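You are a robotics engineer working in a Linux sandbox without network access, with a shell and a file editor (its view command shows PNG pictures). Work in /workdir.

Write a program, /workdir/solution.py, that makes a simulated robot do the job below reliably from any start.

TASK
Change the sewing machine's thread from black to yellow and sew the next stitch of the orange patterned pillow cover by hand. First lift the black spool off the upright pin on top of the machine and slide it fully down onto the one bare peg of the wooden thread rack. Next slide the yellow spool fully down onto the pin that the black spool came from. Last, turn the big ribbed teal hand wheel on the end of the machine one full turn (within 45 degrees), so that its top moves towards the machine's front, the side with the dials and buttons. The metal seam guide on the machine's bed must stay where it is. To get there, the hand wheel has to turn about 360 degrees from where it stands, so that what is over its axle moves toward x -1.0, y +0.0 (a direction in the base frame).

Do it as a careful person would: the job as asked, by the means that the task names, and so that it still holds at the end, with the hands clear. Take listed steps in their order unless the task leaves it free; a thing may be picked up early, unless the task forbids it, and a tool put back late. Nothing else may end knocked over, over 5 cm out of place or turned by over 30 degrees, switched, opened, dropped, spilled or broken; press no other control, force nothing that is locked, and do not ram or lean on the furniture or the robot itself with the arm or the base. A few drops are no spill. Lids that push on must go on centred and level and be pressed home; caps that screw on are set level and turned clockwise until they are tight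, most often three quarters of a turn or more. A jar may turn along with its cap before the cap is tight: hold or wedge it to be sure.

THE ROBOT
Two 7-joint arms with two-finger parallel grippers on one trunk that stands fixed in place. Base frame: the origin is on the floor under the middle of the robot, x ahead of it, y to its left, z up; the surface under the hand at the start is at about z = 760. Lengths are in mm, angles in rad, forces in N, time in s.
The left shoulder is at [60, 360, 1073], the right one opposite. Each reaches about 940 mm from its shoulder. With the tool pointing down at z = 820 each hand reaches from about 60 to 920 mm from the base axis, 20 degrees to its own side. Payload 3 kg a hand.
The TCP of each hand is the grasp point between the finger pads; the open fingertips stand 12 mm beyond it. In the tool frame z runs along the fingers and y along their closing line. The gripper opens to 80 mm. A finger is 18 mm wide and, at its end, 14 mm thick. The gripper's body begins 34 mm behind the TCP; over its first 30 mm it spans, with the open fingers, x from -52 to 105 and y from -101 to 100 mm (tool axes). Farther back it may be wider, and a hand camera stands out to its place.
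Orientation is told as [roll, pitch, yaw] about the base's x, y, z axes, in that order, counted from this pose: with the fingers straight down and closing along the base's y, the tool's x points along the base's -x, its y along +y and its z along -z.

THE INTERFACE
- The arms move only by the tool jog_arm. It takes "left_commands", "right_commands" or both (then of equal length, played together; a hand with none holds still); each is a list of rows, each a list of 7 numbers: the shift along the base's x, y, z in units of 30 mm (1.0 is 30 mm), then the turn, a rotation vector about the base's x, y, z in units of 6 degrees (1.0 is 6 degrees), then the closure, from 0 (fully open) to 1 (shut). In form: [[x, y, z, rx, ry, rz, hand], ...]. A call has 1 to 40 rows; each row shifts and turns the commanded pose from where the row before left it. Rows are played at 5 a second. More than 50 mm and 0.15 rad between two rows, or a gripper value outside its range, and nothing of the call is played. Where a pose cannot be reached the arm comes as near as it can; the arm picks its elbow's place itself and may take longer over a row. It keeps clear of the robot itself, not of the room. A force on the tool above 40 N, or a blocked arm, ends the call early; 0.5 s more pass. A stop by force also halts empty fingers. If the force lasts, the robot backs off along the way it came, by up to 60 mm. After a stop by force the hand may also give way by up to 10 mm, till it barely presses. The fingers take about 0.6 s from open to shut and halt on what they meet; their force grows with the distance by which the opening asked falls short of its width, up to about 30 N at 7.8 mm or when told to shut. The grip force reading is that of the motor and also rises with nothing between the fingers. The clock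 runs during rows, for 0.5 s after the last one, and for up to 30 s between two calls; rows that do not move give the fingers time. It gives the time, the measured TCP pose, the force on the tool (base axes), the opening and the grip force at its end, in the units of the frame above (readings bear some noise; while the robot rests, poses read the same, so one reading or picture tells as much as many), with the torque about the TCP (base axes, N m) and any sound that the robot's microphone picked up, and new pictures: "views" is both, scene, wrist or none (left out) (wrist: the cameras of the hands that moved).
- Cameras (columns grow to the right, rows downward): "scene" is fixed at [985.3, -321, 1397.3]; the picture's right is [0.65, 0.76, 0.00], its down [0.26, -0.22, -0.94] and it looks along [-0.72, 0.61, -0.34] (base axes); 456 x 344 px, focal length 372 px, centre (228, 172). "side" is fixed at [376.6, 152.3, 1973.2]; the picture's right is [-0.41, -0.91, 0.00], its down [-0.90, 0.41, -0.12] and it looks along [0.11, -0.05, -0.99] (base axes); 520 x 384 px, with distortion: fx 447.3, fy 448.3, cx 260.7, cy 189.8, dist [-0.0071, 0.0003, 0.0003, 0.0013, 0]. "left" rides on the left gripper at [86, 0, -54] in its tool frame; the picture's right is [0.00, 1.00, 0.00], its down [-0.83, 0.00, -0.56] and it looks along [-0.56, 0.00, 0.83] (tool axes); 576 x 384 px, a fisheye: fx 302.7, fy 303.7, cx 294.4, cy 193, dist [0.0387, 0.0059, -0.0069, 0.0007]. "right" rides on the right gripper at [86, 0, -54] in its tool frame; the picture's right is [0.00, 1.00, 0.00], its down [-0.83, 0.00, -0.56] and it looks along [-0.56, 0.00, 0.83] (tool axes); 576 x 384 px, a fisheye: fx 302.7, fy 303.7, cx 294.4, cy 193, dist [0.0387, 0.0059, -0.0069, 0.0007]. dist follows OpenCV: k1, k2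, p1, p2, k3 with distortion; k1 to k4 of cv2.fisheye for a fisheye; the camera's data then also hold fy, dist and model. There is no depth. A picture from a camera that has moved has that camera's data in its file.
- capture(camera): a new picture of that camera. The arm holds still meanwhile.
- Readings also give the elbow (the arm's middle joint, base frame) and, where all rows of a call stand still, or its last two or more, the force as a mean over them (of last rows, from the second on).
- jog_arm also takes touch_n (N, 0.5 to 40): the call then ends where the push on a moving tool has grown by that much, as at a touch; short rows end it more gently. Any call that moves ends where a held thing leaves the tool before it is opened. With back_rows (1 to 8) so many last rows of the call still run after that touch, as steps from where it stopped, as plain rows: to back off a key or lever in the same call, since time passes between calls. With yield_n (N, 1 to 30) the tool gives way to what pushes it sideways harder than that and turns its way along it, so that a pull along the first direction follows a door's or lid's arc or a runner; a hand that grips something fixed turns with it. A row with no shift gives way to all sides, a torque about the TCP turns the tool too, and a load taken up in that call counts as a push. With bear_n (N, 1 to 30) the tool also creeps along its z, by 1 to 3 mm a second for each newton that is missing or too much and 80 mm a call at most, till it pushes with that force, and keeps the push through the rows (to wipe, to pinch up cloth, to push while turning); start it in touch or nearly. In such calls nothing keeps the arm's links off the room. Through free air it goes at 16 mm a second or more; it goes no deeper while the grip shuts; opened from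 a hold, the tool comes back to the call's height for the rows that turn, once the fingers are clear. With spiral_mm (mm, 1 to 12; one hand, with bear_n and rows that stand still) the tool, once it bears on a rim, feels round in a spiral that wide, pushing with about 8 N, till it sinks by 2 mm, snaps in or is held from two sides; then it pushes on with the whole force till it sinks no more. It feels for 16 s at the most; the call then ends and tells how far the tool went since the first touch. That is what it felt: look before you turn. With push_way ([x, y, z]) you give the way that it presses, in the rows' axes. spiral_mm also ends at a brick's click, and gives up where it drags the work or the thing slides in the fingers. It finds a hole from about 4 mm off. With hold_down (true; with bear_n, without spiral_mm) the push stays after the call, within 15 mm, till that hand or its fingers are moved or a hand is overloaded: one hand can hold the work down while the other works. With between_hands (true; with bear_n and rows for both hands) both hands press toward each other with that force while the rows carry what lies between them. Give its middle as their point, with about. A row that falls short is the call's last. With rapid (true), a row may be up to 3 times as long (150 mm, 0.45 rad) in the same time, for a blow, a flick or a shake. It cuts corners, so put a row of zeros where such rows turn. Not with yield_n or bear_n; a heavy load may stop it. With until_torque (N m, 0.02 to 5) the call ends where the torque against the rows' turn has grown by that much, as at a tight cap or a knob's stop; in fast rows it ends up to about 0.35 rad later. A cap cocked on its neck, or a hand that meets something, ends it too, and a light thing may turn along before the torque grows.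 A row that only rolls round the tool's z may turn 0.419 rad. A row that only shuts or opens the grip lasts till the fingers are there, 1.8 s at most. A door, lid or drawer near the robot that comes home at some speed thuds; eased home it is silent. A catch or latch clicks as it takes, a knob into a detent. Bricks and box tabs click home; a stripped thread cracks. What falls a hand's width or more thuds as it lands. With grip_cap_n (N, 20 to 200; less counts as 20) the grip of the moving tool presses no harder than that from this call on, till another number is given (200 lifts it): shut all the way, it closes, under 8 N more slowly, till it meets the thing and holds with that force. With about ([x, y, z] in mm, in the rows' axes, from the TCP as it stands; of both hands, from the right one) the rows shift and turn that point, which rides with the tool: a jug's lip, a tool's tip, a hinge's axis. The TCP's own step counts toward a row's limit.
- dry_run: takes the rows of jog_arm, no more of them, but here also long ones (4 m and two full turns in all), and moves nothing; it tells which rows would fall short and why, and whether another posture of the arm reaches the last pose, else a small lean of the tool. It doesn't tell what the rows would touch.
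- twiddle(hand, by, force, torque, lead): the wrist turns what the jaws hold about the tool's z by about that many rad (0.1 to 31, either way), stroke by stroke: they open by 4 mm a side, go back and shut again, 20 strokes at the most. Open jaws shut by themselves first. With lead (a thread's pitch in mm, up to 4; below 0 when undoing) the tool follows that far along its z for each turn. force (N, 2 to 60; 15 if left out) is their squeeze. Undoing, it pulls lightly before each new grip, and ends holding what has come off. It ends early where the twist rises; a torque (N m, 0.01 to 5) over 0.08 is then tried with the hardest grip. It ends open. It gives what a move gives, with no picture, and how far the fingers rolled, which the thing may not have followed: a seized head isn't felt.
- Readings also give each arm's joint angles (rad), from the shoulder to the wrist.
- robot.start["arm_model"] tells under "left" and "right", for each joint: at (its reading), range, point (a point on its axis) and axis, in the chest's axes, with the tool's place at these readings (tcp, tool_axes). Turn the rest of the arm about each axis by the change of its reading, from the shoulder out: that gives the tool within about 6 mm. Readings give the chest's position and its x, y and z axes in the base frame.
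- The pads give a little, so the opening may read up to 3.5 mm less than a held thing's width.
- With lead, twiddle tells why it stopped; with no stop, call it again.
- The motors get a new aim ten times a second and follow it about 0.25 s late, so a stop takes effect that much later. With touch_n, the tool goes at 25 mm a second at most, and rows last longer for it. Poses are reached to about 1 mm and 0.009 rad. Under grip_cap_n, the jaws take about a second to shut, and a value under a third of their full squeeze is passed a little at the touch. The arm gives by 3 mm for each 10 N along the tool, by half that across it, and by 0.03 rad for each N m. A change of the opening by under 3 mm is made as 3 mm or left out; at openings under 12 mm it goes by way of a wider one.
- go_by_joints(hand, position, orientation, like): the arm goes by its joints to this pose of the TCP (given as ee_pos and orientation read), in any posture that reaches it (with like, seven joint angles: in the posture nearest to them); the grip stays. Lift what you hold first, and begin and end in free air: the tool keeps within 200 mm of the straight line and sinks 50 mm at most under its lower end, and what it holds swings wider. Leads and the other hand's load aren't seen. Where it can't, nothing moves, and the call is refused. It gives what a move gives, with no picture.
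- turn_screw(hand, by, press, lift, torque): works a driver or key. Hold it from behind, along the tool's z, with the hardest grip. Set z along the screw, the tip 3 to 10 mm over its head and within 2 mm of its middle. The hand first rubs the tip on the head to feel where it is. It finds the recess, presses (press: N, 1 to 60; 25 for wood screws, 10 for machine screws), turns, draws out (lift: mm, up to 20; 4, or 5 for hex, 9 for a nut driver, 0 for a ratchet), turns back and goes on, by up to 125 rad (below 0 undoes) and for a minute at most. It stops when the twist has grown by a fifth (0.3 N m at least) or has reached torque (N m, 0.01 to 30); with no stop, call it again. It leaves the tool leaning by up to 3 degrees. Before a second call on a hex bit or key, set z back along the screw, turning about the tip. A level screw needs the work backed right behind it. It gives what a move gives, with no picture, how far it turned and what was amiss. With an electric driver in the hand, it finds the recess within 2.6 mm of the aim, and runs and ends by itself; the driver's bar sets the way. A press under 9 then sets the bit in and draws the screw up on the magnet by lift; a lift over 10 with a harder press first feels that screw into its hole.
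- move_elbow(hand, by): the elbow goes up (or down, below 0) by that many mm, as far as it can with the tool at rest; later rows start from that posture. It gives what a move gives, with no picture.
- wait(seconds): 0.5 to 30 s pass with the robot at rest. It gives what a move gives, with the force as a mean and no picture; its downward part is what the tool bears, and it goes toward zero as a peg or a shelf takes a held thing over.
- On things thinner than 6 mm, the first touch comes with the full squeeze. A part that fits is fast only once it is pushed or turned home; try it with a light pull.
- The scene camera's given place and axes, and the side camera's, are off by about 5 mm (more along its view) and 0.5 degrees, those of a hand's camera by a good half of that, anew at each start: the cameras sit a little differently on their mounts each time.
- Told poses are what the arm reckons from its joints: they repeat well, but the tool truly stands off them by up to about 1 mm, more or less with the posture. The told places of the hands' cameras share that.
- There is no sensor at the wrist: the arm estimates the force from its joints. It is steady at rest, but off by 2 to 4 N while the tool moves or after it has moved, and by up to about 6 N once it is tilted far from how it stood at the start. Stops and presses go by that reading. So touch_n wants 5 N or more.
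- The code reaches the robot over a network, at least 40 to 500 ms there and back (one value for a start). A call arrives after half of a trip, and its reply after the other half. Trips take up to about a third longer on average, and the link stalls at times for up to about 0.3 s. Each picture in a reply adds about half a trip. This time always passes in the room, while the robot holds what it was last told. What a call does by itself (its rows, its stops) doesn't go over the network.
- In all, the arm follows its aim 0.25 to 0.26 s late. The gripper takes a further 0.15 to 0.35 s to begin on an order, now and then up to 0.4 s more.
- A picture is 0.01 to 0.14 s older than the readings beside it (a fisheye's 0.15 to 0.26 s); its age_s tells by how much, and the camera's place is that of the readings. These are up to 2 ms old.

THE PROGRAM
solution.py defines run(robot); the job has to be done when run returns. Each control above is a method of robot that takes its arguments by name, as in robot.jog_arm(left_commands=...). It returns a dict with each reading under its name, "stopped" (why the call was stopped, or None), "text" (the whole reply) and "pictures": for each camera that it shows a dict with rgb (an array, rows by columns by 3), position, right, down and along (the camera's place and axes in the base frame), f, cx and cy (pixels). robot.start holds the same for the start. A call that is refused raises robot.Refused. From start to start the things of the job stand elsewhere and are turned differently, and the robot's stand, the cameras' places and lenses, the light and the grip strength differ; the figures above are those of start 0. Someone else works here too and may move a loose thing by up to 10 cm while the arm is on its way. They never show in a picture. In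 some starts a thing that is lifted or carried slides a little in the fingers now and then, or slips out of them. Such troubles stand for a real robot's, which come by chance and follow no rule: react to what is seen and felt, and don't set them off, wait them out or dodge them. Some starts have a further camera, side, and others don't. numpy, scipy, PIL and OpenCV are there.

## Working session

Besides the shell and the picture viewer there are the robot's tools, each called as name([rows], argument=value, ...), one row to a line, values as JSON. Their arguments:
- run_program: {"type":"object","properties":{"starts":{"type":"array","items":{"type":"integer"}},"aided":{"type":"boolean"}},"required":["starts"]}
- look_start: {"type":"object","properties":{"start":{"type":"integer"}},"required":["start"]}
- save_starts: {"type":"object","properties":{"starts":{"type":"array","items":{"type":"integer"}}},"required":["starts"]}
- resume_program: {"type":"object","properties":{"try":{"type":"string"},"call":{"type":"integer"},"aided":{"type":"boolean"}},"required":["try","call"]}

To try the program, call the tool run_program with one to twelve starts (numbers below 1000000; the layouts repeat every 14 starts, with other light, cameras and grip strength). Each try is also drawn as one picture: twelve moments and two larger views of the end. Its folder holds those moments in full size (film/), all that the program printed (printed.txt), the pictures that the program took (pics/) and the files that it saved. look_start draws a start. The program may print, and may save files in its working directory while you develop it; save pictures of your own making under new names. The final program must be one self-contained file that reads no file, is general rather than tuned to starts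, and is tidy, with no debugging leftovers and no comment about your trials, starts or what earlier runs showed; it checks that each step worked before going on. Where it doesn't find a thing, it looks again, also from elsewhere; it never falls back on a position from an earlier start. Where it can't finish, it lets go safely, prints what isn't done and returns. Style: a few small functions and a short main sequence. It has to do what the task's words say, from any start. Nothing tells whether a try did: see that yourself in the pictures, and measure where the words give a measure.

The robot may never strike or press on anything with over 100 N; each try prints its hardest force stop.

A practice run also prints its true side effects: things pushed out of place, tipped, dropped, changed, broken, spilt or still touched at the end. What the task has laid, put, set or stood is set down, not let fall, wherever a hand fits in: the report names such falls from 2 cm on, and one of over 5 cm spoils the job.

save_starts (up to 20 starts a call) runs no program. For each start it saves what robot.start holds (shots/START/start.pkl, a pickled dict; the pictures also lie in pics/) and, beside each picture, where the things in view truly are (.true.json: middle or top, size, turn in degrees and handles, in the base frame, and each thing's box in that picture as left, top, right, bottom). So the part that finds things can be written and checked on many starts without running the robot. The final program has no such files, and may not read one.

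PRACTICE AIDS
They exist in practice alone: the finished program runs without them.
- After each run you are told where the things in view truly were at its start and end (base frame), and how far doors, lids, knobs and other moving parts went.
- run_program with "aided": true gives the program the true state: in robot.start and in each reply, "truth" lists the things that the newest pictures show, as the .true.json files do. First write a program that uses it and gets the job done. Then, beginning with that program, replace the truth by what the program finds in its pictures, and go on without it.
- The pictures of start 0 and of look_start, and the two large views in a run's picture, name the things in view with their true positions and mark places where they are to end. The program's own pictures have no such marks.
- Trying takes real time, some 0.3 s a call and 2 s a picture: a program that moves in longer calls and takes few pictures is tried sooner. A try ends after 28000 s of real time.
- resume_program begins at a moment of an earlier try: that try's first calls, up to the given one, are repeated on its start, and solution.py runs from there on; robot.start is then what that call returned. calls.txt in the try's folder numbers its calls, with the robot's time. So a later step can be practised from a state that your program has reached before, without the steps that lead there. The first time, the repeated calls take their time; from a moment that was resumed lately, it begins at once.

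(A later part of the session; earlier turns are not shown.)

```bash
cd /workdir && sed -n 1,420p main.py
```

```text
"""Change a sewing machine's thread from black to yellow, then turn its hand wheel once.

Lengths are in mm and angles in degrees. A tool pose is (x, y, z, roll, pitch, yaw) in the base frame.
A spool's pose is its centre followed by the vector from there to its upper end.
"""
from contextlib import suppress
from itertools import chain, islice, product

import cv2
import numpy as np
from scipy import ndimage
from scipy.optimize import least_squares
from scipy.spatial.transform import Rotation

X, Y, Z = np.eye(3)
DOWN = np.diag([-1.0, 1.0, -1.0])
CAMERA_PLACE, CAMERA_WAY = np.array([86.0, 0, -54]), np.array([-0.56, 0, 0.83])

SPOOL_HALF, FLANGE_RADIUS, BORE_RADIUS = 28.0, 10.4, 3.3
THREAD_HALF, THREAD_RADIUS = 22.25, 9.48
RACK_BOARD, RACK_HEIGHT = 14.0, 70.0
RACK_SITES = np.array([(48 * row, 52 * place, 0) for row in (-0.5, 0.5) for place in range(-2, 3)])

# The machine's shape, from the foot of its pin: x toward its back, y toward its needle end.
MACHINE_HEIGHT, BED_HEIGHT = 294.0, 80.0
MACHINE_BOXES = [((-122, -122, -294), (44, 267, -214)), ((-63, -126, -294), (44, 271, 0)),
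                 ((-86, -96, -170), (-63, 256, -16)), ((-54, -151, -88), (26, -122, -10)),
                 ((-28, 20, 0), (28, 170, 14)), ((-40, -105, 0), (-20, -58, 22))]
HANDLE = np.array([(22, y, 6) for y in range(45, 146, 5)] + [(x, y, 6) for x in (-15, -5, 5) for y in (31, 155)])
BESIDE_HANDLE = np.array([(x, y, 3) for x in (-2, 42) for y in range(55, 136, 20)] + [(-20, -40, 0), (0, 200, 0)])
KNOBS = np.array([(-14, -131, -15), (-71, -62, -46), (-71, 223, -46)])
WHEEL_CENTRE, WHEEL_RADIUS, WHEEL_RIM, WHEEL_FACE = np.array([-14.0, -132, -48]), 34.5, 8.0, 12.0

GRIP_HEIGHT, RELEASE, LEANS = 38.0, 29.0, (-20, 0, 20, 45)


class Trouble(Exception):
    """A step did not work and may be tried again."""


class Hopeless(Exception):
    """The job cannot be finished."""


# ---------------------------------------------------------------- geometry

def length(v):
    return np.linalg.norm(v, axis=-1)


def unit(v):
    return v / length(v)[..., None]


def wrap(degrees):
    return (degrees + 180) % 360 - 180


def heading(degrees):
    return Rotation.from_euler("z", degrees, degrees=True).as_matrix()


def tool_axes(angles):
    return Rotation.from_euler("xyz", angles, degrees=True).as_matrix() @ DOWN


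def raised(pose, by):
    return pose + np.r_[by * Z, 0, 0, 0]


def standing_on(point):
    return np.r_[point + SPOOL_HALF * Z, SPOOL_HALF * Z]


def foot(pose):
    return pose[:3] - pose[3:]


def upright(pose):
    return pose[5] > 0.95 * SPOOL_HALF


def plane(centre, half, step):
    s = np.arange(-half, half + step / 2, step)
    return centre + s[:, None, None] * X + s[None, :, None] * Y


def block(low, high, radius):
    """Balls (x, y, z, radius) that fill a box."""
    sides = [np.linspace(a + radius, b - radius, 2 + int((b - a - 2 * radius) / (10 + radius)))
             for a, b in zip(low, high)]
    return np.array([(*point, radius) for point in product(*sides)])


def facing(centre, axis, eye):
    """Unit vectors across a cylinder toward the eye and sideways, and the eye's offsets along and from its axis."""
    along = np.sum((eye - centre) * axis, axis=-1)
    across = eye - centre - along[..., None] * axis + 1e-6
    return unit(across), np.cross(axis, unit(across)), along, length(across)


# ---------------------------------------------------------------- pictures

class View:
    """A hand camera's picture; mount corrects the camera's told pose by three shifts and three turns."""

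    def __init__(self, picture, mount):
        self.picture, self.rgb = picture, picture["rgb"].astype(np.float32)
        self.white = float(np.percentile(self.rgb.max(-1), 85))
        self.set_mount(mount)

    def set_mount(self, mount):
        u, _, v = np.linalg.svd([self.picture[k] for k in ("right", "down", "along")])
        self.eye = self.picture["position"] + mount[:3] @ u @ v
        self.axes = Rotation.from_rotvec(mount[3:], degrees=True).as_matrix() @ u @ v

    def pixels(self, points):
        lens, q = self.picture, (points - self.eye) @ self.axes.T
        r = length(q[..., :2]) + 1e-9
        angle = np.arctan2(r, q[..., 2])
        scale = angle * np.polyval([*lens["dist"][::-1], 1], np.minimum(angle, 1.4) ** 2) / r
        return q[..., :2] * scale[..., None] * [lens["f"], lens["fy"]] + [lens["cx"], lens["cy"]]

    def shows(self, uv, margin):
        return np.all((uv >= margin) & (uv < np.array(self.rgb.shape[1::-1]) - margin), axis=-1)

    def colours(self, points):
        """The colours seen at a two-dimensional array of points; plain grey outside the picture."""
        return cv2.remap(self.rgb, self.pixels(points).astype(np.float32), None, cv2.INTER_LINEAR,
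                         borderValue=[0.45 * self.white] * 3)


def black(rgb, white):
    brown = np.maximum((rgb[..., 0] - rgb[..., 2]) / white - 0.03, 0)
    return np.clip(1.5 - 4 * rgb.max(-1) / white - 10 * brown, 0, 1)


def yellow(rgb, white):
    r, g, b = np.moveaxis(rgb, -1, 0)
    return np.clip(4 * (np.minimum(r, 1.2 * g) - b) / (rgb.max(-1) + 0.04 * white) - 1.7, 0, 1)


def teal(rgb):
    return (np.minimum(rgb[..., 1], rgb[..., 2]) - rgb[..., 0]) / (rgb.max(-1) + 15)


def blue(rgb, _):
    return rgb[..., 2]


def bore_centre(view, guess):
    """The centre of the dark bore in the level spool end near guess."""
    for _ in range(3):
        grid = plane(guess, 8, 0.25)
        grey, r = view.colours(grid).mean(-1), length(grid - guess)
        light, dark = np.median(grey[(r > 5) & (r < 8)]), grey[r < 4].min()
        weight = np.clip(2 * (light - grey) / max(light - dark, 1) - 0.5, 1e-6, 1) * (r < 6)
        guess = np.tensordot(weight, grid, 2) / weight.sum()
    return guess


def spool_tops(view, centre, half):
    """The tops of upright spools about level with centre: dark bores in pale rings."""
    grid = plane(centre, half, 1.0)
    pale = cv2.GaussianBlur(view.colours(grid).min(-1), (0, 0), 1.0)
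    ring = np.array([np.roll(pale, (round(7 * np.cos(a)), round(7 * np.sin(a))), (0, 1))
                     for a in np.radians(range(0, 360, 30))])
    score = (ring.min(0) - pale) / (ring.max(0) + 30) * view.shows(view.pixels(grid), 12)
    peaks = grid[(score == ndimage.maximum_filter(score, 15)) & (score > 0.17)]
    return np.array([bore_centre(view, peak) for peak in peaks]).reshape(-1, 3)


def likeness(view, colour, poses, alone=0.7):
    """How much each pose looks like a spool: thread colour in the middle, none on the flanges or, if alone, beside."""
    centres, axes = poses[:, :3], unit(poses[:, 3:])
    front, side, _, _ = facing(centres, axes, view.eye)
    spots = np.array([(s, 8, t) for s in (-17, -6, 6, 17) for t in (-5, 5)] + [(-25.5, 10, 0), (25.5, 10, 0)]
                     + [(s, 0, t) for s in (-15, 0, 15) for t in (-14, 14)], float)
    points = centres[:, None] + spots @ np.stack([axes, front, side], axis=1)
    seen = np.concatenate([colour(view.colours(part), view.white)
                           for part in np.array_split(points, len(points) // 30000 + 1)])
    return seen[:, :8].mean(1) - 0.35 * seen[:, 8:10].sum(1) - alone * seen[:, 10:].mean(1)


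def side_edges(centre, axis, radius, heights, eye):
    """A cylinder's two outline edges, as rows of (point, tangent, way to the dark side)."""
    front, side, _, distance = facing(centre, axis, eye)
    cos = min(radius / distance, 0.99)
    outward = [cos * front + sign * np.sqrt(1 - cos ** 2) * side for sign in (-1, 1)]
    return np.array([(centre + h * axis + radius * out, axis, -out)
                     for out in outward for h in heights]).reshape(-1, 3, 3)


def round_edges(centre, axis, radius, angles, eye, dark=None):
    """A circle's edge at these angles from the eye's side; dark inside unless another way is given."""
    front, side, _, _ = facing(centre, axis, eye)
    out = np.outer(np.cos(np.radians(angles)), front) + np.outer(np.sin(np.radians(angles)), side)
    return np.stack([centre + radius * out, np.cross(axis, out), -out if dark is None else 0 * out + dark], axis=1)


def spool_edges(pose, eye, before):
    """The edges of a spool's thread and bore. Which of them show is judged from the pose before."""
    centre, axis = pose[:3], unit(pose[3:])
    _, _, along, distance = facing(before[:3], unit(before[3:]), eye)
    heights, edges = np.linspace(1.5 - THREAD_HALF, THREAD_HALF - 1.5, 18), []
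    for end in (-1, 1):
        beyond = end * along - THREAD_HALF
        heights = heights[end * heights < THREAD_HALF - 1 - 4 * max(beyond, 0) / distance]
        radius = FLANGE_RADIUS if beyond > 0 else THREAD_RADIUS
        edges.append(round_edges(centre + end * THREAD_HALF * axis, axis, radius, range(-64, 65, 8), eye, -end * axis))
        if end * along - SPOOL_HALF > 0.15 * distance:
            edges.append(round_edges(centre + end * SPOOL_HALF * axis, axis, BORE_RADIUS, range(0, 360, 30), eye))
    return np.concatenate(edges + [side_edges(centre, axis, THREAD_RADIUS, heights, eye)])


def find_edges(view, image, edges, reach):
    """For each model edge: its normal in the picture, the dark-to-light step near it, and that step's weight."""
    uv = view.pixels(edges[:, 0])
    tangent = unit(view.pixels(edges[:, 0] + 0.1 * edges[:, 1]) - uv + 1e-9)
    normal = tangent[:, ::-1] * [1, -1]
    normal *= -np.sign(np.sum(normal * (view.pixels(edges[:, 0] + 0.1 * edges[:, 2]) - uv), axis=1))[:, None]
    steps = np.arange(-reach - 3, reach + 3.01, 0.25)
    lines = uv[:, None] + steps[:, None] * normal[:, None]
    profile = np.mean([cv2.remap(image, np.float32(lines + s * tangent[:, None]), None, cv2.INTER_LINEAR,
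                                 borderMode=cv2.BORDER_REPLICATE) for s in (-1, 0, 1)], axis=0)
    slope = 4 * ndimage.gaussian_filter1d(profile, 3, axis=1, order=1, mode="nearest")
    best = 12 + np.argmax((slope * np.exp(-0.3 * (steps / reach) ** 2))[:, 12:-12], axis=1)
    before, peak, after = (slope[np.arange(len(best)), best + k] for k in (-1, 0, 1))
    offset = steps[best] + np.clip((after - before) / np.maximum(2 * (2 * peak - before - after), 1e-3), -1, 1) / 4
    weight = np.clip(peak / (0.04 * np.abs(profile).max(1) + 2) - 0.3, 0, 1) * (np.abs(offset) < reach)
    return normal, uv + offset[:, None] * normal, weight * view.shows(uv, 3)


def fit_edges(views, model, start, spread, stages):
    """Fit model(x, eye, x before) to the edges that each (shade, reach) stage finds; spread is the doubt in start.

    Returns x and the share of the model's edges that were found."""
    x = start

    def misses(x_new):
        return np.concatenate([np.sum((v.pixels(model(x_new, v.eye, x)[:, 0]) - uv) * normal, axis=1)
                               for v, (normal, uv, _) in zip(views, found)])

    def costs(change):
        return np.r_[reach / 5 * np.arcsinh(5 / reach * weights * misses(start + change * spread)), change]

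    for shade, reach in stages:
        found = [find_edges(v, np.float32(shade(v.rgb, v.white)), model(x, v.eye, x), reach) for v in views]
        weights = np.concatenate([weight for _, _, weight in found])
        fitted = start + spread * least_squares(costs, (x - start) / spread, max_nfev=12).x
        x, support = fitted, np.mean(weights * (np.abs(misses(fitted)) < 0.9))
    return x, support


def fit_spool(views, colour, guess, tilt=0.3):
    """A spool's pose near guess, and how well the pictures bear it out (0 to 1); tilt is the doubt in its axis."""
    def rough(rgb, white):
        return 100 - 100 * colour(rgb, white)

    spread = np.array([10, 10, 10, tilt, tilt, tilt])
    if abs(guess[5]) < 1:
        spread[3:5] = 10
    pose, support = fit_edges(views, spool_edges, guess, spread, [(rough, 8), (rough, 4), (blue, 2.5), (blue, 1.5)])
    pose = np.r_[pose[:3], SPOOL_HALF * unit(pose[3:])]
    looks = np.mean([likeness(v, colour, pose[None], 0)[0] for v in views])
    trace("fit_spool", pose, support, looks, views=views, edges=lambda eye: spool_edges(pose, eye, pose))  # DBG
    return pose, support * np.clip(2 * looks, 0, 1)


def rack_lattice(tops):
    """The centre and heading of the rack's lattice that covers most of these tops, or None."""
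    best, most = None, 0
    for a, b in np.argwhere(np.abs(length(tops[:, None] - tops) - 104) < 9):
        step = tops[b] - tops[a]
        sites = RACK_SITES @ heading(np.degrees(np.arctan2(-step[0], step[1]))).T
        for anchor in sites[[0, 1, 2, 5, 6, 7]]:
            gaps = length((tops[a] + sites - anchor)[:, None] - tops)
            count = np.sum((1 - gaps.min(1) / 100) * (gaps.min(1) < 12))
            if count > most and step[1] >= 0:
                best, most = gaps, count
    if most < 6:
        return None
    taken = best.min(1) < 12
    if not (taken[[0, 5]].any() and taken[[4, 9]].any()):
        return None
    model, seen = RACK_SITES[taken], tops[best.argmin(1)[taken]]
    yaw = np.angle(np.vdot((model - model.mean(0)) @ [1, 1j, 0], seen @ [1, 1j, 0]), deg=True)
    return seen.mean(0) - heading(yaw) @ model.mean(0), yaw


def machine_heading(view, pin, yaws):
    """The machine's turn about the vertical, from its teal handle and knobs, and how well these match (0 to 1)."""
    def teal_share(points):
        return np.clip(teal(view.colours(pin + points @ heading(yaws).transpose(0, 2, 1))) / 0.3, 0, 1).mean(1)

    score = 0.75 * teal_share(HANDLE) + 0.25 * teal_share(KNOBS) - teal_share(BESIDE_HANDLE)
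    off = wrap(yaws - yaws[score.argmax()])
    weight = np.clip(score - 0.7 * score.max(), 1e-9, None) * (np.abs(off) < 8)
    trace("heading", yaws[score.argmax()], score.max())  # DBG
    return yaws[score.argmax()] + np.average(off, weights=weight), score.max()


# ---------------------------------------------------------------- what is known of the room

class Spool:
    def __init__(self, name, colour):
        self.name, self.colour, self.pose = name, colour, None


class Post:
    """The machine's pin or the rack's bare peg; yaw is the tool's heading that suits it."""

    def __init__(self, height, radius):
        self.height, self.radius, self.seat, self.yaw, self.doubt = height, radius, None, 0.0, 20.0

    def bears(self, pose):
        off = foot(pose) - self.seat
        return upright(pose) and length(off[:2]) < 3.5 and abs(off[2]) < 2.5


class Room:
    def __init__(self):
        self.table, self.rack, self.bare_site = 760.0, None, None
        self.pin, self.peg = Post(48.0, 2.37), Post(42.0, 2.23)
        self.black, self.yellow = Spool("black spool", black), Spool("yellow spool", yellow)

    def sites(self):
        return self.rack + RACK_SITES @ heading(self.peg.yaw).T

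    def see_rack(self, view, half):
        """Update the rack's place from a picture. Returns whether it was seen."""
        centre = np.r_[[500, 100] if self.rack is None else self.rack[:2], self.table + RACK_HEIGHT]
        found = rack_lattice(spool_tops(view, centre, half))
        trace("see_rack", found)  # DBG
        if found is None:
            return False
        self.rack, self.peg.yaw = found[0], self.peg.yaw + wrap(2 * (found[1] - self.peg.yaw)) / 2
        if self.bare_site is not None:
            self.peg.seat = self.sites()[self.bare_site] - 2 * SPOOL_HALF * Z
        return True

    def taken_sites(self, view):
        """At which of the rack's sites the picture shows a spool's top."""
        return length(self.sites()[:, None] - spool_tops(view, self.rack, 150)).min(1, initial=99) < 2.5

    def boxes(self):
        """The square obstacles, as (origin, axes, low corner, high corner)."""
        yield self.table * Z, np.eye(3), (-2000, -2000, -500), (2000, 2000, 0)
        if self.pin.seat is not None:
            yield from ((self.pin.seat, heading(self.pin.yaw), low, high) for low, high in MACHINE_BOXES)
        if self.rack is not None:
            yield self.rack, heading(self.peg.yaw), (-50, -130, -RACK_HEIGHT), (50, 130, RACK_BOARD - RACK_HEIGHT)

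    def pillars(self):
        """The round upright obstacles, as (top, radius)."""
        yield from ((post.seat + post.height * Z, 3.5) for post in (self.pin, self.peg) if post.seat is not None)
        if self.rack is not None:
            yield from ((site, FLANGE_RADIUS) for k, site in enumerate(self.sites()) if k != self.bare_site)
        for spool in (self.black, self.yellow):
            if spool.pose is not None and upright(spool.pose):
                yield spool.pose[:3] + SPOOL_HALF * Z, FLANGE_RADIUS

    def distance(self, points):
        """How far points are from the nearest obstacle; below zero inside one."""
        def signed(beyond):
            return length(np.maximum(beyond, 0)) + np.minimum(beyond.max(-1), 0)

        nearest = np.inf
        for origin, axes, low, high in self.boxes():
            local = (points - origin) @ axes
            nearest = np.minimum(nearest, signed(np.maximum(low - local, local - high)))
        for top, radius in self.pillars():
            local = points - top
            nearest = np.minimum(nearest, signed(np.stack([length(local[..., :2]) - radius, local[..., 2]], axis=-1)))
        return nearest

    def in_sight(self, eye, points):
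        way = unit(eye - points)
        return np.all([self.distance(points + way * min(d, length(eye - points).min())) > 0
                       for d in range(40, 500, 20)], axis=0)

    def resting_places(self):
        """The heights at which a spool's centre can rest, each with the ways its axis can point there."""
        lying = SPOOL_HALF * heading(np.arange(0, 180, 15)) @ X
        return [(self.table + floor + rise, rise, ends) for floor in (0, RACK_BOARD, BED_HEIGHT, MACHINE_HEIGHT)
                for rise, ends in ((FLANGE_RADIUS, lying), (SPOOL_HALF, SPOOL_HALF * Z[None]))]


def spool_guesses(view, room, colour, centre, half):
    """(likeness, pose) pairs within half of centre where the picture may show a spool, the likeliest first."""
    guesses = []
    for height, rise, ends in room.resting_places():
        grid = plane(np.r_[centre[:2], height], half, 3.0)
        seen = colour(view.colours(grid), view.white).astype(np.float32)
        blob = cv2.GaussianBlur(seen, (0, 0), 2.0) - cv2.GaussianBlur(seen, (0, 0), 9.0)
        peaks = grid[(blob == ndimage.maximum_filter(blob, 7)) & (blob > 0.15)]
        if len(peaks) and room.pin.seat is not None:
            peaks = peaks[(np.abs(room.distance(peaks - rise * Z)) < 6) & room.in_sight(view.eye, peaks)]
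        for peak in peaks:
            poses = np.array([np.r_[point, end] for point in plane(peak, 15, 3.0).reshape(-1, 3) for end in ends])
            scores = likeness(view, colour, poses)
            if scores.max() > 0.45 and room.distance(poses[scores.argmax(), :3]) > -4:
                guesses.append((scores.max(), poses[scores.argmax()]))
    guesses.sort(key=lambda guess: -guess[0])
    trace("guesses", [(round(float(s), 2), p.round().astype(int).tolist()) for s, p in guesses[:4]])  # DBG
    return guesses


# ---------------------------------------------------------------- the arms

HAND_BALLS = np.concatenate([
    block((-27, -103, -100), (27, 103, -34), 8), block((-55, -21, -80), (-25, 21, -39), 8),
    block((68, -25, -85), (109, 25, -38), 8),
    [(0, 0, z, 54) for z in (-130, -170, -210, -250)], [(-45, y, -125, 28) for y in (-45, 45)]])
FINGER_BALLS = np.concatenate([block((-9, 0, -8), (9, 14, 12), 0), block((-11, 4, -34), (11, 27, -14), 0)])


class Hand:
    """One arm. aim is the commanded pose; hold is the pose in the tool frame of the spool that it holds."""
```

```bash
cd /workdir && sed -n 420,760p main.py
```

```text
    def __init__(self, robot, side, room):
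        self.robot, self.side, self.room, self.reply = robot, side, room, robot.start
        self.sign = 1 if side == "left" else -1
        self.shoulder = np.array([60.0, 360 * self.sign, 1073])
        self.aim, self.aim_axes = np.r_[self.place, np.degrees(self.reading("orientation"))], self.axes
        self.opening, self.spool, self.hold, self.mount, self.bumps = 80.0, None, None, np.zeros(6), 0

    def reading(self, name):
        return np.array(self.reply[f"{self.side}_{name}"])

    @property
    def place(self):
        return self.reading("ee_pos")

    @property
    def axes(self):
        return tool_axes(np.degrees(self.reading("orientation")))

    def held_pose(self):
        return np.r_[self.place + self.axes @ self.hold[:3], self.axes @ self.hold[3:]]

    def take_hold(self, pose):
        self.hold = np.r_[(pose[:3] - self.place) @ self.axes, pose[3:] @ self.axes]

    def between(self, goals, step, turn=7.5):
        """The poses on straight ways from the aim through the goals."""
        poses = [self.aim]
        for goal in goals:
            change = goal - poses[-1]
            count = int(np.ceil(max(length(change[:3]) / step, np.abs(change[3:]).sum() / turn)))
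            poses += list(np.linspace(poses[-1], goal, count + 1)[1:])
        return np.array(poses)

    def rows(self, poses):
        axes = np.concatenate([self.aim_axes[None], tool_axes(poses[1:, 3:])])
        turns = Rotation.from_matrix(axes[1:] @ axes[:-1].transpose(0, 2, 1)).as_rotvec(degrees=True)
        closure = np.full(len(turns), 1 - self.opening / 80)
        return {f"{self.side}_commands": np.c_[np.diff(poses[:, :3], axis=0) / 30, turns / 6, closure].tolist()}

    def move(self, *goals, step=35.0, rest=1, look=False, touch=None):
        """Go straight through the goals and rest for some rows. With touch, a push of that force ends the move."""
        poses = self.between(goals, step)
        poses = np.concatenate([poses, [poses[-1]] * (4 if look else rest)])
        for first in range(0, len(poses) - 1, 40):
            part = poses[first:first + 41]
            options = {"touch_n": touch} if touch else {}
            if look and first + 41 >= len(poses):
                options["views"] = "wrist"
            self.reply = self.robot.jog_arm(**self.rows(part), **options)
            trace_move(self, part[-1])  # DBG
            self.aim, self.aim_axes = part[-1], tool_axes(part[-1, 3:])
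            if self.reply["stopped"]:
                gaps = length(part[:, :3] - self.place) + 100 * np.abs(tool_axes(part[:, 3:]) - self.axes).max((1, 2))
                self.aim, self.aim_axes = np.r_[self.place, part[gaps.argmin(), 3:]], self.axes
            if self.hold is not None and (self.reading("grip_width") < 12 or "left the tool" in self.reply["text"]):
                self.hold = None
                raise Trouble("the spool is not in the fingers")
            if self.reply["stopped"] and touch:
                return None
            if self.reply["stopped"] or self.astray():
                self.bumps += 1
                raise (Trouble if self.bumps < 5 else Hopeless)(f"the {self.side} arm did not get to its goal")
        return self.view() if look else None

    def astray(self):
        return length(self.place - self.aim[:3]) > 15 or np.abs(self.axes - self.aim_axes).max() > 0.1

    def view(self):
        return View(self.reply["pictures"][self.side], self.mount)

    def grip(self, opening):
        self.opening = opening
        if opening > 0:
            self.hold = None
        self.move(rest=3)

    def clearance(self, poses, opening=None):
        """The arm's distance from the obstacles at each pose, as it is or empty with that opening.

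        Minus infinity stands for a pose out of its reach."""
        held = [] if self.hold is None or opening is not None else [
            (*(self.hold[:3] + s * self.hold[3:]), FLANGE_RADIUS) for s in (-0.63, 0, 0.63)]
        balls = np.array([*FINGER_BALLS, *FINGER_BALLS * [1, -1, 1, 1], *HAND_BALLS, *held])
        spread = np.repeat([0.5, -0.5, 0], [len(FINGER_BALLS)] * 2 + [len(HAND_BALLS) + len(held)])[:, None] * Y
        points = balls[:, :3] + np.multiply.outer(self.reading("grip_width") if opening is None else opening, spread)
        axes = tool_axes(poses[:, 3:])
        hand = self.room.distance(poses[:, None, :3] + points @ axes.transpose(0, 2, 1)) - balls[:, 3]
        flange = poses[:, :3] - 210 * axes[:, :, 2]
        wrist = flange + 88 * facing(flange, axes[:, :, 2], self.shoulder)[0]
        span, way = length(wrist - self.shoulder)[:, None], unit(wrist - self.shoulder)
        along = np.clip((span ** 2 + 327 ** 2 - 393 ** 2) / (2 * span), -327, 327)
        elbow = self.shoulder + along * way + np.sqrt(327 ** 2 - along ** 2) * unit(Z - way[:, 2:] * way)
        forearm = self.room.distance(np.linspace(wrist, elbow, 8, axis=1)) - 68
        twist = self.sign * (poses[:, 5] - np.degrees(np.arctan2(way[:, 1], way[:, 0])))
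        in_reach = (span[:, 0] > 215) & (span[:, 0] < 712) & (twist > -200) & (twist < 108)
        return np.where(in_reach, np.minimum(hand.min(1), forearm.min(1)), -np.inf)

    def reaches(self, *goals):
        poses = self.between(goals, 150.0, 30.0)
        return len(poses) < 2 or "every row is in reach" in self.robot.dry_run(**self.rows(poses[:41]))["text"]

    def way_to(self, goal):
        """The lowest way to the goal that keeps off the obstacles and that the arm can follow, or None."""
        start, top = self.aim, max(self.aim[2], goal[2])
        ways = [[goal]] + [[raised(via, top - via[2]), goal] for via in np.linspace(start, goal, 5)[[2, 1, 3, 0, 4]]]
        for height in np.arange(top + 40, max(top + 41, 1330), 60):
            over_start, over_goal = raised(start, height - start[2]), raised(goal, height - goal[2])
            ways.append([over_start, over_goal, goal])
            ways.append([over_start, np.r_[over_goal[:3], start[3:]], over_goal, goal])
        for wanted, way in product((18 if self.hold is None else 28, 8), ways):
            poses = self.between(way, 15.0)
            gaps = self.clearance(poses)
            needed = np.minimum(*(np.clip(gaps[k] + 0.2 * length(poses[:, :3] - poses[k, :3]), -30, wanted)
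                                  for k in (0, -1)))
            if np.all((gaps >= needed - 1) | (np.isinf(gaps) & np.isinf(gaps[0]))) and self.reaches(*way):
                return way
        return None

    def travel(self, *choices, look=False):
        """Go to the first of these poses to which there is a clear way, and make up for any drift."""
        failed = []
        for goal in choices:
            if len(failed) < 12 and all(length(goal - other) > 25 for other in failed):
                way = self.way_to(goal)
                if way is not None:
                    self.move(*way)
                    self.aim = np.r_[self.place, goal[3:]]
                    return self.move(goal, look=look)
                failed.append(goal)
        raise Trouble(f"the {self.side} arm has no clear way")

    def viewpoints(self, target, distance, attitudes, sideways=0.0):
        """Poses, the nearest first, from which the camera has a clear sight of the target, also from a step aside."""
        poses = np.array([np.r_[target - tool_axes(angles) @ (CAMERA_PLACE + (distance + more) * CAMERA_WAY), angles]
                          for more in (0, 40, 90, 150, 230) for angles in attitudes])
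        aside = np.pad(sideways * tool_axes(poses[:, 3:])[:, :, 1], ((0, 0), (0, 3)))
        clear = np.minimum(self.clearance(poses + aside), self.clearance(poses - aside)) > 14
        return [pose for pose in poses[clear]
                if self.room.in_sight(pose[:3] + tool_axes(pose[3:]) @ CAMERA_PLACE, target)]

    def look_aside(self, by):
        """Pictures from a step to either side; the hand then returns for a third."""
        here, aside = self.aim, np.r_[by * self.aim_axes[:, 1], 0, 0, 0]
        return [self.move(pose, look=True) for pose in (here - aside, here + aside, here)]

    def overviews(self, near):
        """Pictures from high viewpoints all over the table, beginning with those that look toward near."""
        poses = [np.array([x, y, 1240.0, 0, pitch, 0])
                 for x, pitch in ((330, 10), (500, 0), (680, 25)) for y in (-430, -140, 150, 440, 700)]
        for pose in sorted(poses, key=lambda pose: length(pose[:2] + [110, 0] - near[:2])):
            if self.sign * pose[1] > -200 and self.clearance(pose[None])[0] > 10 and self.way_to(pose):
                yield self.travel(pose, look=True)

    def park(self):
        self.travel(np.array([300.0, 600 * self.sign, 1250, 0, 0, 0]))


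# ---------------------------------------------------------------- finding things

def find_machine(hand):
    room = hand.room
    for view in chain([hand.view()], hand.overviews(np.array([640, 250]))):
        for _, pose in spool_guesses(view, room, black, view.eye + 200 * X, 400):
            yaw, match = machine_heading(view, foot(pose), np.arange(-180, 180, 0.25))
            if upright(pose) and pose[2] > room.table + MACHINE_HEIGHT and match > 0.55:
                room.pin.seat, room.pin.yaw, room.black.pose = foot(pose), yaw, pose
                return
    raise Hopeless("the machine with the black spool was not found")


def find_rack(hand):
    room = hand.room
    for view in hand.overviews(np.array([400, 100]) if room.rack is None else room.rack):
        if room.see_rack(view, 480):
            return
    raise Hopeless("the rack was not found")


def adjust_mount(views, sites):
    """The camera's mounting error that makes its views of the rack's bores agree, or None if they don't."""
    seen = []
    for view in views:
        tops = spool_tops(view, sites.mean(0), 150)
        gaps = length(sites[:, None] - tops)
        taken = np.flatnonzero(gaps.min(1, initial=99) < 18)
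        if len(taken) < 5:
            return None
        seen.append((taken, view.pixels(tops[gaps.argmin(1)[taken]])))

    def misses(x):
        for view in views:
            view.set_mount(x[:6])
        points = sites + x[6:].reshape(-1, 3)
        return np.concatenate([(v.pixels(points[k]) - uv).ravel() for v, (k, uv) in zip(views, seen)]
                              + [x[:3] / 40, x[3:6] / 4, x[6:] / 500])

    fit = least_squares(misses, np.zeros(6 + sites.size), loss="soft_l1", f_scale=0.3)
    trace("mount", fit.x[:6], np.percentile(np.abs(fit.fun), [50, 90, 100]), [len(k) for k, _ in seen])  # DBG
    height = np.median(sites[:, 2] + fit.x[8::3])
    return (fit.x[:6], height) if np.percentile(np.abs(fit.fun), 90) < 0.5 else None


def survey_rack(hand):
    """From several views of the rack, measure how the hand's camera sits on its mount and find the bare peg."""
    room = hand.room
    for _ in range(3):
        find_rack(hand)
        views = []
        for distance, pitch, yaw in ((280, 0, 0), (200, 0, 50), (190, 25, 0), (200, 0, -55), (220, 15, -110)):
            attitudes = [(0, pitch, hand.sign * (yaw - less)) for less in (0, 20)]
            views.append(hand.travel(*hand.viewpoints(room.rack, distance, attitudes), look=True))
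        found = adjust_mount(views, room.sites())
        if found is None:
            continue
        hand.mount, room.table = found[0], found[1] - RACK_HEIGHT
        for view in views:
            view.set_mount(hand.mount)
        room.see_rack(views[0], 170)
        bare = np.flatnonzero(sum(room.taken_sites(view) for view in views) < 2)
        trace("taken", sum(room.taken_sites(view) for view in views))  # DBG
        if len(bare) == 1:
            room.bare_site, room.peg.seat = bare[0], room.sites()[bare[0]] - 2 * SPOOL_HALF * Z
            return
    raise Hopeless("the rack's bare peg was not found")


def inspect(hand, spool, guess, turn):
    """Look closely, with the hand turned so, at where a spool may be. Returns its pose, or None if it isn't there."""
    room = hand.room
    attitudes = [(0, pitch, room.pin.yaw + turn + yaw) for pitch in (0, 25, -20) for yaw in (0, -45, 45, -90, 90)]
    try:
        hand.travel(*hand.viewpoints(guess[:3], 165, attitudes, 35))
    except Trouble:
        return None
    views = hand.look_aside(35)
    room.see_rack(views[-1], 170)
    for start in [pose for _, pose in spool_guesses(views[-1], room, spool.colour, guess, 60)[:2]] + [guess]:
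        sight = np.r_[unit(start[:3] - views[-1].eye), 0, 0, 0]
        starts = start + np.outer(sorted(range(-40, 21, 2), key=abs), sight)
        scores = sum(likeness(view, spool.colour, starts) for view in views)
        pose, support = fit_spool(views, spool.colour, starts[np.argmax(scores > scores.max() - 0.1)])
        if support > 0.55 and room.distance(pose[:3]) > -4:
            if upright(pose) or upright(-pose):
                pose[3:] = SPOOL_HALF * Z
                refine_machine(room.pin, views[-1], foot(pose))
            return pose
    return None


def refine_machine(pin, view, point):
    """Refine the machine's place from the foot of a spool, if that stands on its pin."""
    if length(point - pin.seat) < pin.doubt:
        yaw, match = machine_heading(view, point, pin.yaw + np.arange(-10, 10, 0.25))
        pin.seat, pin.yaw, pin.doubt = point, yaw if match > 0.4 else pin.yaw, 3.0


def find_spool(hand, spool, near):
    """Measure where the spool is: where it was last, else after each overview at the likeliest place so far."""
    def tries(pose):
        return sum(length(pose[:3] - other[:3]) < 25 for other in tried)

    guesses, tried, overviews = [] if spool.pose is None else [(0.7, spool.pose)], [], hand.overviews(near)
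    spool.pose = None
    for _ in range(20):
        score, guess = max([(0, None)] + [(s - 0.25 * tries(pose), pose) for s, pose in guesses], key=lambda g: g[0])
        if score > 0.45:
            spool.pose = inspect(hand, spool, guess, (0, -70, 70)[tries(guess)])
            if spool.pose is not None:
                return
            tried.append(guess)
        for view in islice(overviews, 1):
            guesses += spool_guesses(view, hand.room, spool.colour, view.eye + 150 * X, 480)
    raise Hopeless(f"the {spool.name} was not found")


def swung_holds(hand, view):
    """The poses, at any angle between the finger pads, that look most like the held spool."""
    upper, holds = np.degrees(np.arctan2(hand.hold[3], -hand.hold[5])), []
    for tilt, along, across in product(np.radians(upper + np.arange(-84, 85, 6)), range(-38, 20, 2), range(-12, 13, 3)):
        axis = np.array([np.sin(tilt), 0, -np.cos(tilt)])
        holds.append((along * axis + across * np.cross(axis, Y), SPOOL_HALF * axis))
    poses = (np.array(holds) @ hand.axes.T).reshape(-1, 6) + np.r_[hand.place, 0, 0, 0]
    scores = likeness(view, hand.spool.colour, poses)
    for _ in range(8):
        best = poses[scores.argmax()]
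        scores[length(poses - best) < 7] = -1
        yield best


def measure_hold(hand, view):
    """Measure how the spool sits in the fingers: most likely as before, else slid down, least likely swung."""
    def best_fit(guesses, tilt):
        return max((fit_spool([view], hand.spool.colour, guess, tilt) for guess in guesses), key=lambda fit: fit[1])

    pose, support = best_fit([hand.held_pose()], 0.3)
    if support < 0.85:
        slid = best_fit([raised(hand.held_pose(), -by) for by in range(-6, 34, 3)], 0.3)
        pose, support = slid if slid[1] > support + 0.05 else (pose, support)
    if support < 0.55:
        swung = best_fit(swung_holds(hand, view), 3)
        pose, support = swung if swung[1] > support + 0.25 else (pose, support)
    if support < 0.3:
        raise Trouble("the spool's seat in the fingers could not be made out")
    hand.take_hold(pose)
    trace("HOLD", hand.hold, support)  # DBG


def measure_post(post, views):
    def edges(x, eye, _):
        return side_edges(np.r_[x[:2], post.seat[2]], Z, x[2], np.linspace(8, post.height - 8, 14), eye)

    x, support = fit_edges(views, edges, np.r_[post.seat[:2], post.radius], np.array([10, 10, 1]),
                           [(blue, reach) for reach in (6, 4, 2.5, 1.5)])
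    trace("post", x - np.r_[post.seat[:2], 0], support, views=views, edges=lambda eye: edges(x, eye, x))  # DBG
    if support > 0.5:
        post.seat = np.r_[x[:2], post.seat[2]]


# ---------------------------------------------------------------- handling spools

def carrying_pose(hand, point, yaw):
    """The tool pose that has the held spool upright with its foot at point."""
    axis = DOWN @ hand.hold[3:]
    angles = np.r_[np.degrees([np.arctan2(axis[1], max(axis[2], 14)), -np.arctan2(axis[0], axis[2])]), yaw]
    return np.r_[point - tool_axes(angles) @ foot(hand.hold), angles]


def upright_grasps(pose, facing_yaw):
    """Rows of (tool pose, opening, cost) for taking an upright spool from above."""
    point = foot(pose) + GRIP_HEIGHT * Z
    return np.array([(*point, 0, lean, facing_yaw + yaw, opening, abs(yaw) / 20 + abs(lean) / 2 - opening / 6)
                     for yaw, lean, opening in product(range(-180, 181, 15), (0, -5, -10, -20, -30, 10), (44, 31))])


def lying_grasps(pose):
    """The same for a lying spool: at best across one end, leaning so that it can then be stood up."""
    bearing, grasps = np.degrees(np.arctan2(pose[4], pose[3])), []
    across = product((0, -12, 12, -25, 25), (-16, -8, 0, 8, 16), (10, 23))
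    for (skew, along, play), flip, lean, back in product([*across, (90, 0, 23)], (0, 180), LEANS, (6, 9, 12)):
        angles = (0, lean, wrap(bearing + flip + skew + 60) - 60)
```

```bash
cd /workdir && sed -n 760,1071p main.py
```

```text
        angles = (0, lean, wrap(bearing + flip + skew + 60) - 60)
        point = pose[:3] + along * heading(bearing + flip) @ X - back * tool_axes(angles)[:, 2]
        width = 2 * SPOOL_HALF if skew == 90 else 2 * FLANGE_RADIUS + abs(skew) / 2.5
        cost = (15 * ((skew, along, lean, back) != (0, -16, -20, 6)) + min(abs(skew), 40) / 8 + abs(along) / 16
                + abs(lean) / 20 + back - play / 6 + abs(angles[2]) / 120)
        grasps.append((*point, *angles, width + play, cost))
    return np.array(grasps)


def rise_clear(hand):
    """Rise till the hand and what it holds are clear of the things around."""
    poses = np.array([raised(hand.aim, by) for by in range(0, 101, 5)])
    gaps = hand.clearance(poses)
    return hand.move(poses[np.argmax(gaps >= min(20, gaps.max() - 1))], step=10, look=True)


def pick_up(hand, spool):
    """Come down on the spool in the cheapest way that has room, grip it and lift it straight up."""
    grasps = upright_grasps(spool.pose, hand.room.pin.yaw) if upright(spool.pose) else lying_grasps(spool.pose)
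    gaps = np.min([hand.clearance(raised(grasps[:, :6], up), grasps[:, 6]) for up in (0, 20, 40, 70)], axis=0)
    grasps = grasps[[k for k in np.argsort(grasps[:, 7] - np.minimum(gaps, 5)) if gaps[k] > -1.5]]
    hand.travel(*raised(grasps[:, :6], 70))
    chosen = grasps[length(raised(grasps[:, :6], 70) - hand.aim).argmin()]
    trace("GRASP", chosen, hand.clearance(chosen[None, :6], chosen[6]))  # DBG
    hand.grip(chosen[6])
    hand.move(raised(chosen[:6], 25), step=8, touch=15)
    hand.move(chosen[:6] + np.r_[hand.aim[:2] - hand.place[:2], 0, 0, 0, 0], step=5, touch=15)
    if hand.place[2] > chosen[2] + 6:
        raise Trouble(f"something is in the way of the {spool.name}")
    hand.grip(0)
    hand.take_hold(spool.pose)
    hand.spool, spool.pose = spool, None
    settle_hold(hand)
    hand.move(raised(hand.aim, 6), step=3)
    view = rise_clear(hand)
    if upright(hand.held_pose()):
        measure_hold(hand, view)
        rise_clear(hand)


def settle_hold(hand):
    """The closing pads centre the spool and turn it square to them. Its end nearer the palm counts as the upper."""
    axis = Y if hand.reading("grip_width") > 40 else unit(hand.hold[3:] * [1, 0, 1])
    hand.hold = np.r_[hand.hold[:3] * [1, 0, 1], SPOOL_HALF * axis * (-1 if axis[2] > 0 else 1)]


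def free_spots(hand):
    """Places on the table before the machine with room around them, the nearest first."""
    room = hand.room
    offsets = np.array(list(product((-315, -280), range(-60, 341, 40), [room.table - room.pin.seat[2]])))
    spots = room.pin.seat + offsets @ heading(room.pin.yaw).T
    return sorted(spots, key=lambda spot: length(spot - hand.place) - 30 * min(room.distance(spot + 130 * Z), 128))


def resting_poses(hand):
    """(cost, tool pose) pairs that have the held spool standing on a free spot, or else lying toward the machine."""
    for (rank, spot), yaw in product(enumerate(free_spots(hand)[:9:2]), hand.room.pin.yaw + np.arange(-180, 91, 30)):
        cost = 40 * rank + abs(yaw - hand.aim[5])
        if abs(hand.hold[4]) < 10:
            yield cost, carrying_pose(hand, spot, yaw)
        for lean in LEANS:
            axes = tool_axes((0, lean, yaw))
            _, askew, slope = np.abs(axes @ hand.hold[3:] @ heading(hand.room.pin.yaw))
            if slope < 4 and length((spot - hand.place)[:2]) > 60:
                yield 500 + 30 * askew + cost, np.r_[spot + FLANGE_RADIUS * Z - axes @ hand.hold[:3], 0, lean, yaw]


def put_down(hand):
    """Set the held spool down on a free spot, let go and rise."""
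    poses = np.array([pose for _, pose in sorted(resting_poses(hand), key=lambda choice: choice[0])])
    clear = np.minimum(hand.clearance(raised(poses, 6), 45) - 4, hand.clearance(raised(poses, 45)) - 10) > 0
    view = hand.travel(*raised(poses[clear], 45), look=True)
    with suppress(Trouble):
        measure_hold(hand, view)
    if upright(hand.held_pose()):
        hand.move(carrying_pose(hand, foot(hand.held_pose()), hand.aim[5]))
    pose = hand.held_pose()
    gap = pose[2] - hand.room.table - (SPOOL_HALF if upright(pose) else FLANGE_RADIUS)
    hand.move(raised(hand.aim, 8 - gap), step=10)
    hand.move(raised(hand.aim, -9), step=2, touch=12)
    hand.spool.pose = hand.held_pose()
    hand.grip(min(hand.reading("grip_width") + 24, 80))
    hand.move(raised(hand.aim, 70), step=12)


def hover_over(hand, post):
    """Bring the held spool upright over the post and measure both from there."""
    room = hand.room
    for _ in range(3):
        if post is room.peg:
            view = hand.travel(*hand.viewpoints(room.rack, 200, [(0, 0, post.yaw)]), look=True)
            if not room.see_rack(view, 260):
                find_rack(hand)
                continue
            measure_hold(hand, view)
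        top = post.seat + (post.height + 32) * Z
        measure_hold(hand, hand.travel(carrying_pose(hand, top, post.yaw), look=True))
        if hand.clearance(carrying_pose(hand, post.seat + 4 * Z, post.yaw)[None], RELEASE)[0] < -2:
            raise Trouble("the spool sits too badly in the fingers to be slid on")
        hand.move(carrying_pose(hand, top, post.yaw), step=10)
        views = hand.look_aside(35)
        if post is room.pin or not rack_moved(room, views[-1]):
            measure_post(post, views)
            return
    raise Trouble("the rack did not stay in its place")


def rack_moved(room, view):
    return room.taken_sites(view).sum() < 4


def lower_to(hand, post, point, gaps):
    """Bring the spool's foot down to these gaps over point, in short steps that correct its line."""
    off = np.zeros(6)
    for gap in gaps:
        hand.move(carrying_pose(hand, point + gap * Z, post.yaw) + off, step=6, rest=2)
        off[:3] += 0.6 * (point + gap * Z - foot(hand.held_pose()))


def press_on(hand, post):
    """Press the spool lightly down from just over the post's top. Returns whether it went on."""
    slack = hand.place[2] - hand.aim[2]
    for push in (6, 4):
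        hand.move(raised(hand.aim, -push), step=1.5, rest=2)
        trace("lag", hand.place[2] - hand.aim[2] - slack)  # DBG
        if hand.place[2] - hand.aim[2] - slack > 1.5:
            return False
    measure_hold(hand, hand.move(look=True))
    off = foot(hand.held_pose()) - post.seat
    return length(off[:2]) < 3.5 and off[2] < post.height - 5


def find_entry(hand, post):
    """Try the spool on the post's top, each time at the likeliest offset that is left, until it goes on."""
    offsets = plane(np.zeros(3), 4, 0.2)
    chance = (1 + length(offsets) ** 2) ** -2
    for _ in range(20):
        tip, nudge = post.seat + post.height * Z, offsets.reshape(-1, 3)[ndimage.gaussian_filter(chance, 2).argmax()]
        view = hand.move(carrying_pose(hand, tip + nudge + 12 * Z, post.yaw), step=8, look=True)
        if post is hand.room.peg and rack_moved(hand.room, view):
            hand.move(raised(hand.aim, 40), step=10)
            hover_over(hand, post)
            continue
        measure_hold(hand, view)
        lower_to(hand, post, tip + nudge, (10, 8, 6, 4, 2))
        tried = (foot(hand.held_pose()) - tip) * [1, 1, 0]
        trace("ENTRY", nudge, foot(hand.held_pose()) - tip)  # DBG
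        if press_on(hand, post):
            return
        hand.move(raised(hand.aim, 16), step=5)
        chance *= 1 - 0.8 * np.exp(-(length(offsets - tried) / 0.7) ** 4)
    raise Trouble(f"the {hand.spool.name} did not go on")


def slide_on(hand, post):
    """Slide the held spool fully down the post, and let go only once it is seen to be down."""
    hover_over(hand, post)
    find_entry(hand, post)
    for _ in range(5):
        gap = foot(hand.held_pose())[2] - post.seat[2]
        hand.move(raised(hand.aim, -gap - 1.5), step=4, touch=12)
        measure_hold(hand, hand.move(look=True))
        trace("SEAT", foot(hand.held_pose()) - post.seat)  # DBG
        if post.bears(hand.held_pose()):
            hand.spool.pose = standing_on(post.seat)
            hand.grip(RELEASE)
            hand.move(raised(hand.aim, 60), step=12)
            return
    raise Trouble(f"the {hand.spool.name} did not slide fully down")


def free_hand(hand):
    """After a failed step: rise, and put down a spool that is still held."""
    for _ in range(3):
        with suppress(Trouble):
            if hand.hold is None:
                hand.grip(max(hand.opening, 44))
            hand.move(raised(hand.aim, 60), step=10)
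            if hand.hold is not None:
                put_down(hand)
            return
    raise Hopeless("the hand could not be freed")


def put_on(hand, spool, post):
    """Get the spool onto the post from wherever it is or gets to, until it is seen to sit there."""
    for _ in range(16):
        try:
            find_spool(hand, spool, hand.place if spool.pose is None else spool.pose)
            if post.bears(spool.pose):
                return
            pick_up(hand, spool)
            if upright(hand.held_pose()):
                slide_on(hand, post)
            else:
                put_down(hand)
        except Trouble as trouble:
            print(f"Trying again: {trouble}.")
            trace("TROUBLE", trouble)  # DBG
            free_hand(hand)
    raise Hopeless(f"the {spool.name} could not be put on")


# ---------------------------------------------------------------- the hand wheel

def wheel_centre(view, guess, axis):
    """Where the picture shows the wheel's centre in the plane through guess, or None."""
    across = np.array([np.cross(axis, Z), Z])

    def edges(x, eye, _):
        angles = np.arange(0, 360, 6)
        rear = np.cos(np.radians(angles)) * facing(guess, axis, eye)[3] > WHEEL_RADIUS
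        middle = guess + x[:2] @ across
        return np.concatenate([round_edges(middle + side * WHEEL_RIM * axis, axis, x[2], angles[part], eye)
                               for side, part in ((-1, rear), (1, ~rear))])

    def shade(rgb, _):
        return 60 - 150 * np.clip(teal(rgb), 0, 0.4)

    x, support = fit_edges([view], edges, np.array([0, 0, WHEEL_RADIUS]), np.array([20, 20, 2]),
                           [(shade, reach) for reach in (24, 16, 10, 6, 4, 3)])
    trace("wheel", x, support, views=[view], edges=lambda eye: edges(x, eye, x))  # DBG
    return guess + x[:2] @ across if support > 0.3 else None


def mark_angle(view, centre, axis):
    """The angle of the white mark on the wheel's face, from its top toward the machine's front."""
    angles = np.arange(0.0, 360)
    spokes = Rotation.from_rotvec(np.outer(angles, axis), degrees=True).apply(Z)
    pale = view.colours(centre + WHEEL_FACE * axis + np.arange(12, 21)[:, None, None] * spokes).min(-1).mean(0)
    contrast = pale - np.maximum(np.roll(pale, 18), np.roll(pale, -18))
    trace("mark", angles[contrast.argmax()], contrast.max())  # DBG
    if contrast.max() < 12:
        raise Trouble("the wheel's mark was not seen")
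    return angles[contrast.argmax()]


def turn_wheel(hand):
    """Turn the wheel's top toward the machine's front by a full turn, in strokes that are checked on its mark."""
    room = hand.room
    axis = heading(room.pin.yaw) @ -Y
    centre = room.pin.seat + heading(room.pin.yaw) @ WHEEL_CENTRE

    def before_wheel(gap, angle):
        return np.r_[centre + gap * axis, 90, 90 - angle, room.pin.yaw]

    # Seen from opposite sides of the axle, the camera's mounting error cancels.
    hand.grip(80)
    for gap in (90, 130, 170):
        hand.travel(before_wheel(gap, 90))
        views = [hand.move(before_wheel(gap, angle), look=True) for angle in (180, 0)]
        seen = [wheel_centre(view, centre, axis) for view in views]
        if all(point is not None for point in seen):
            break
    else:
        raise Hopeless("the hand wheel was not found")
    centre, mark, turned = np.mean(seen, axis=0), mark_angle(views[1], seen[1], axis), 0.0
    trace("centre", centre)  # DBG
    for _ in range(8):
        stroke = min(360 - turned, 185)
        try:
            hand.move(before_wheel(35, 0))
            hand.move(before_wheel(7, 0), step=6)
            hand.grip(0)
            if hand.reading("grip_width") > 1.7 * WHEEL_RADIUS:
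                hand.move(before_wheel(7, stroke))
        except Trouble as trouble:
            print(f"Trying again: {trouble}.")
        rolled = 90 - hand.aim[4]
        hand.grip(80)
        hand.move(before_wheel(35, rolled), step=8)
        before, mark = mark, mark_angle(hand.move(before_wheel(gap, 0), look=True), seen[1], axis)
        turned += rolled / 2 + wrap(mark - before - rolled / 2)
        trace("turned", turned)  # DBG
        if abs(turned - 360) < 15:
            return
    raise Trouble(f"the wheel turned by {turned:.0f} degrees only")


# ---------------------------------------------------------------- the job

def withdraw(hand):
    """Put down what the hand still holds and take it clear of the work."""
    try:
        if hand.opening == 0:
            free_hand(hand)
        hand.park()
    except (Trouble, Hopeless, hand.robot.Refused) as trouble:
        print(f"Could not withdraw: {trouble}.")


def run(robot):
    room = Room()
    left, right = Hand(robot, "left", room), Hand(robot, "right", room)
    to_do = ["black spool onto the rack", "yellow spool onto the machine", "one turn of the hand wheel"]
    try:
        right.park()
        find_machine(left)
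        survey_rack(left)
        find_spool(left, room.yellow, room.pin.seat - heading(room.pin.yaw) @ [200, 0, 0])
        put_on(left, room.black, room.peg)
        to_do.pop(0)
        put_on(left, room.yellow, room.pin)
        to_do.pop(0)
        left.park()
        turn_wheel(right)
        to_do.pop(0)
    except (Trouble, Hopeless, robot.Refused) as trouble:
        print(f"Stopped: {trouble}.")
    withdraw(left)
    withdraw(right)
    print("Not done: " + "; ".join(to_do) + "." if to_do else "Done.")
```

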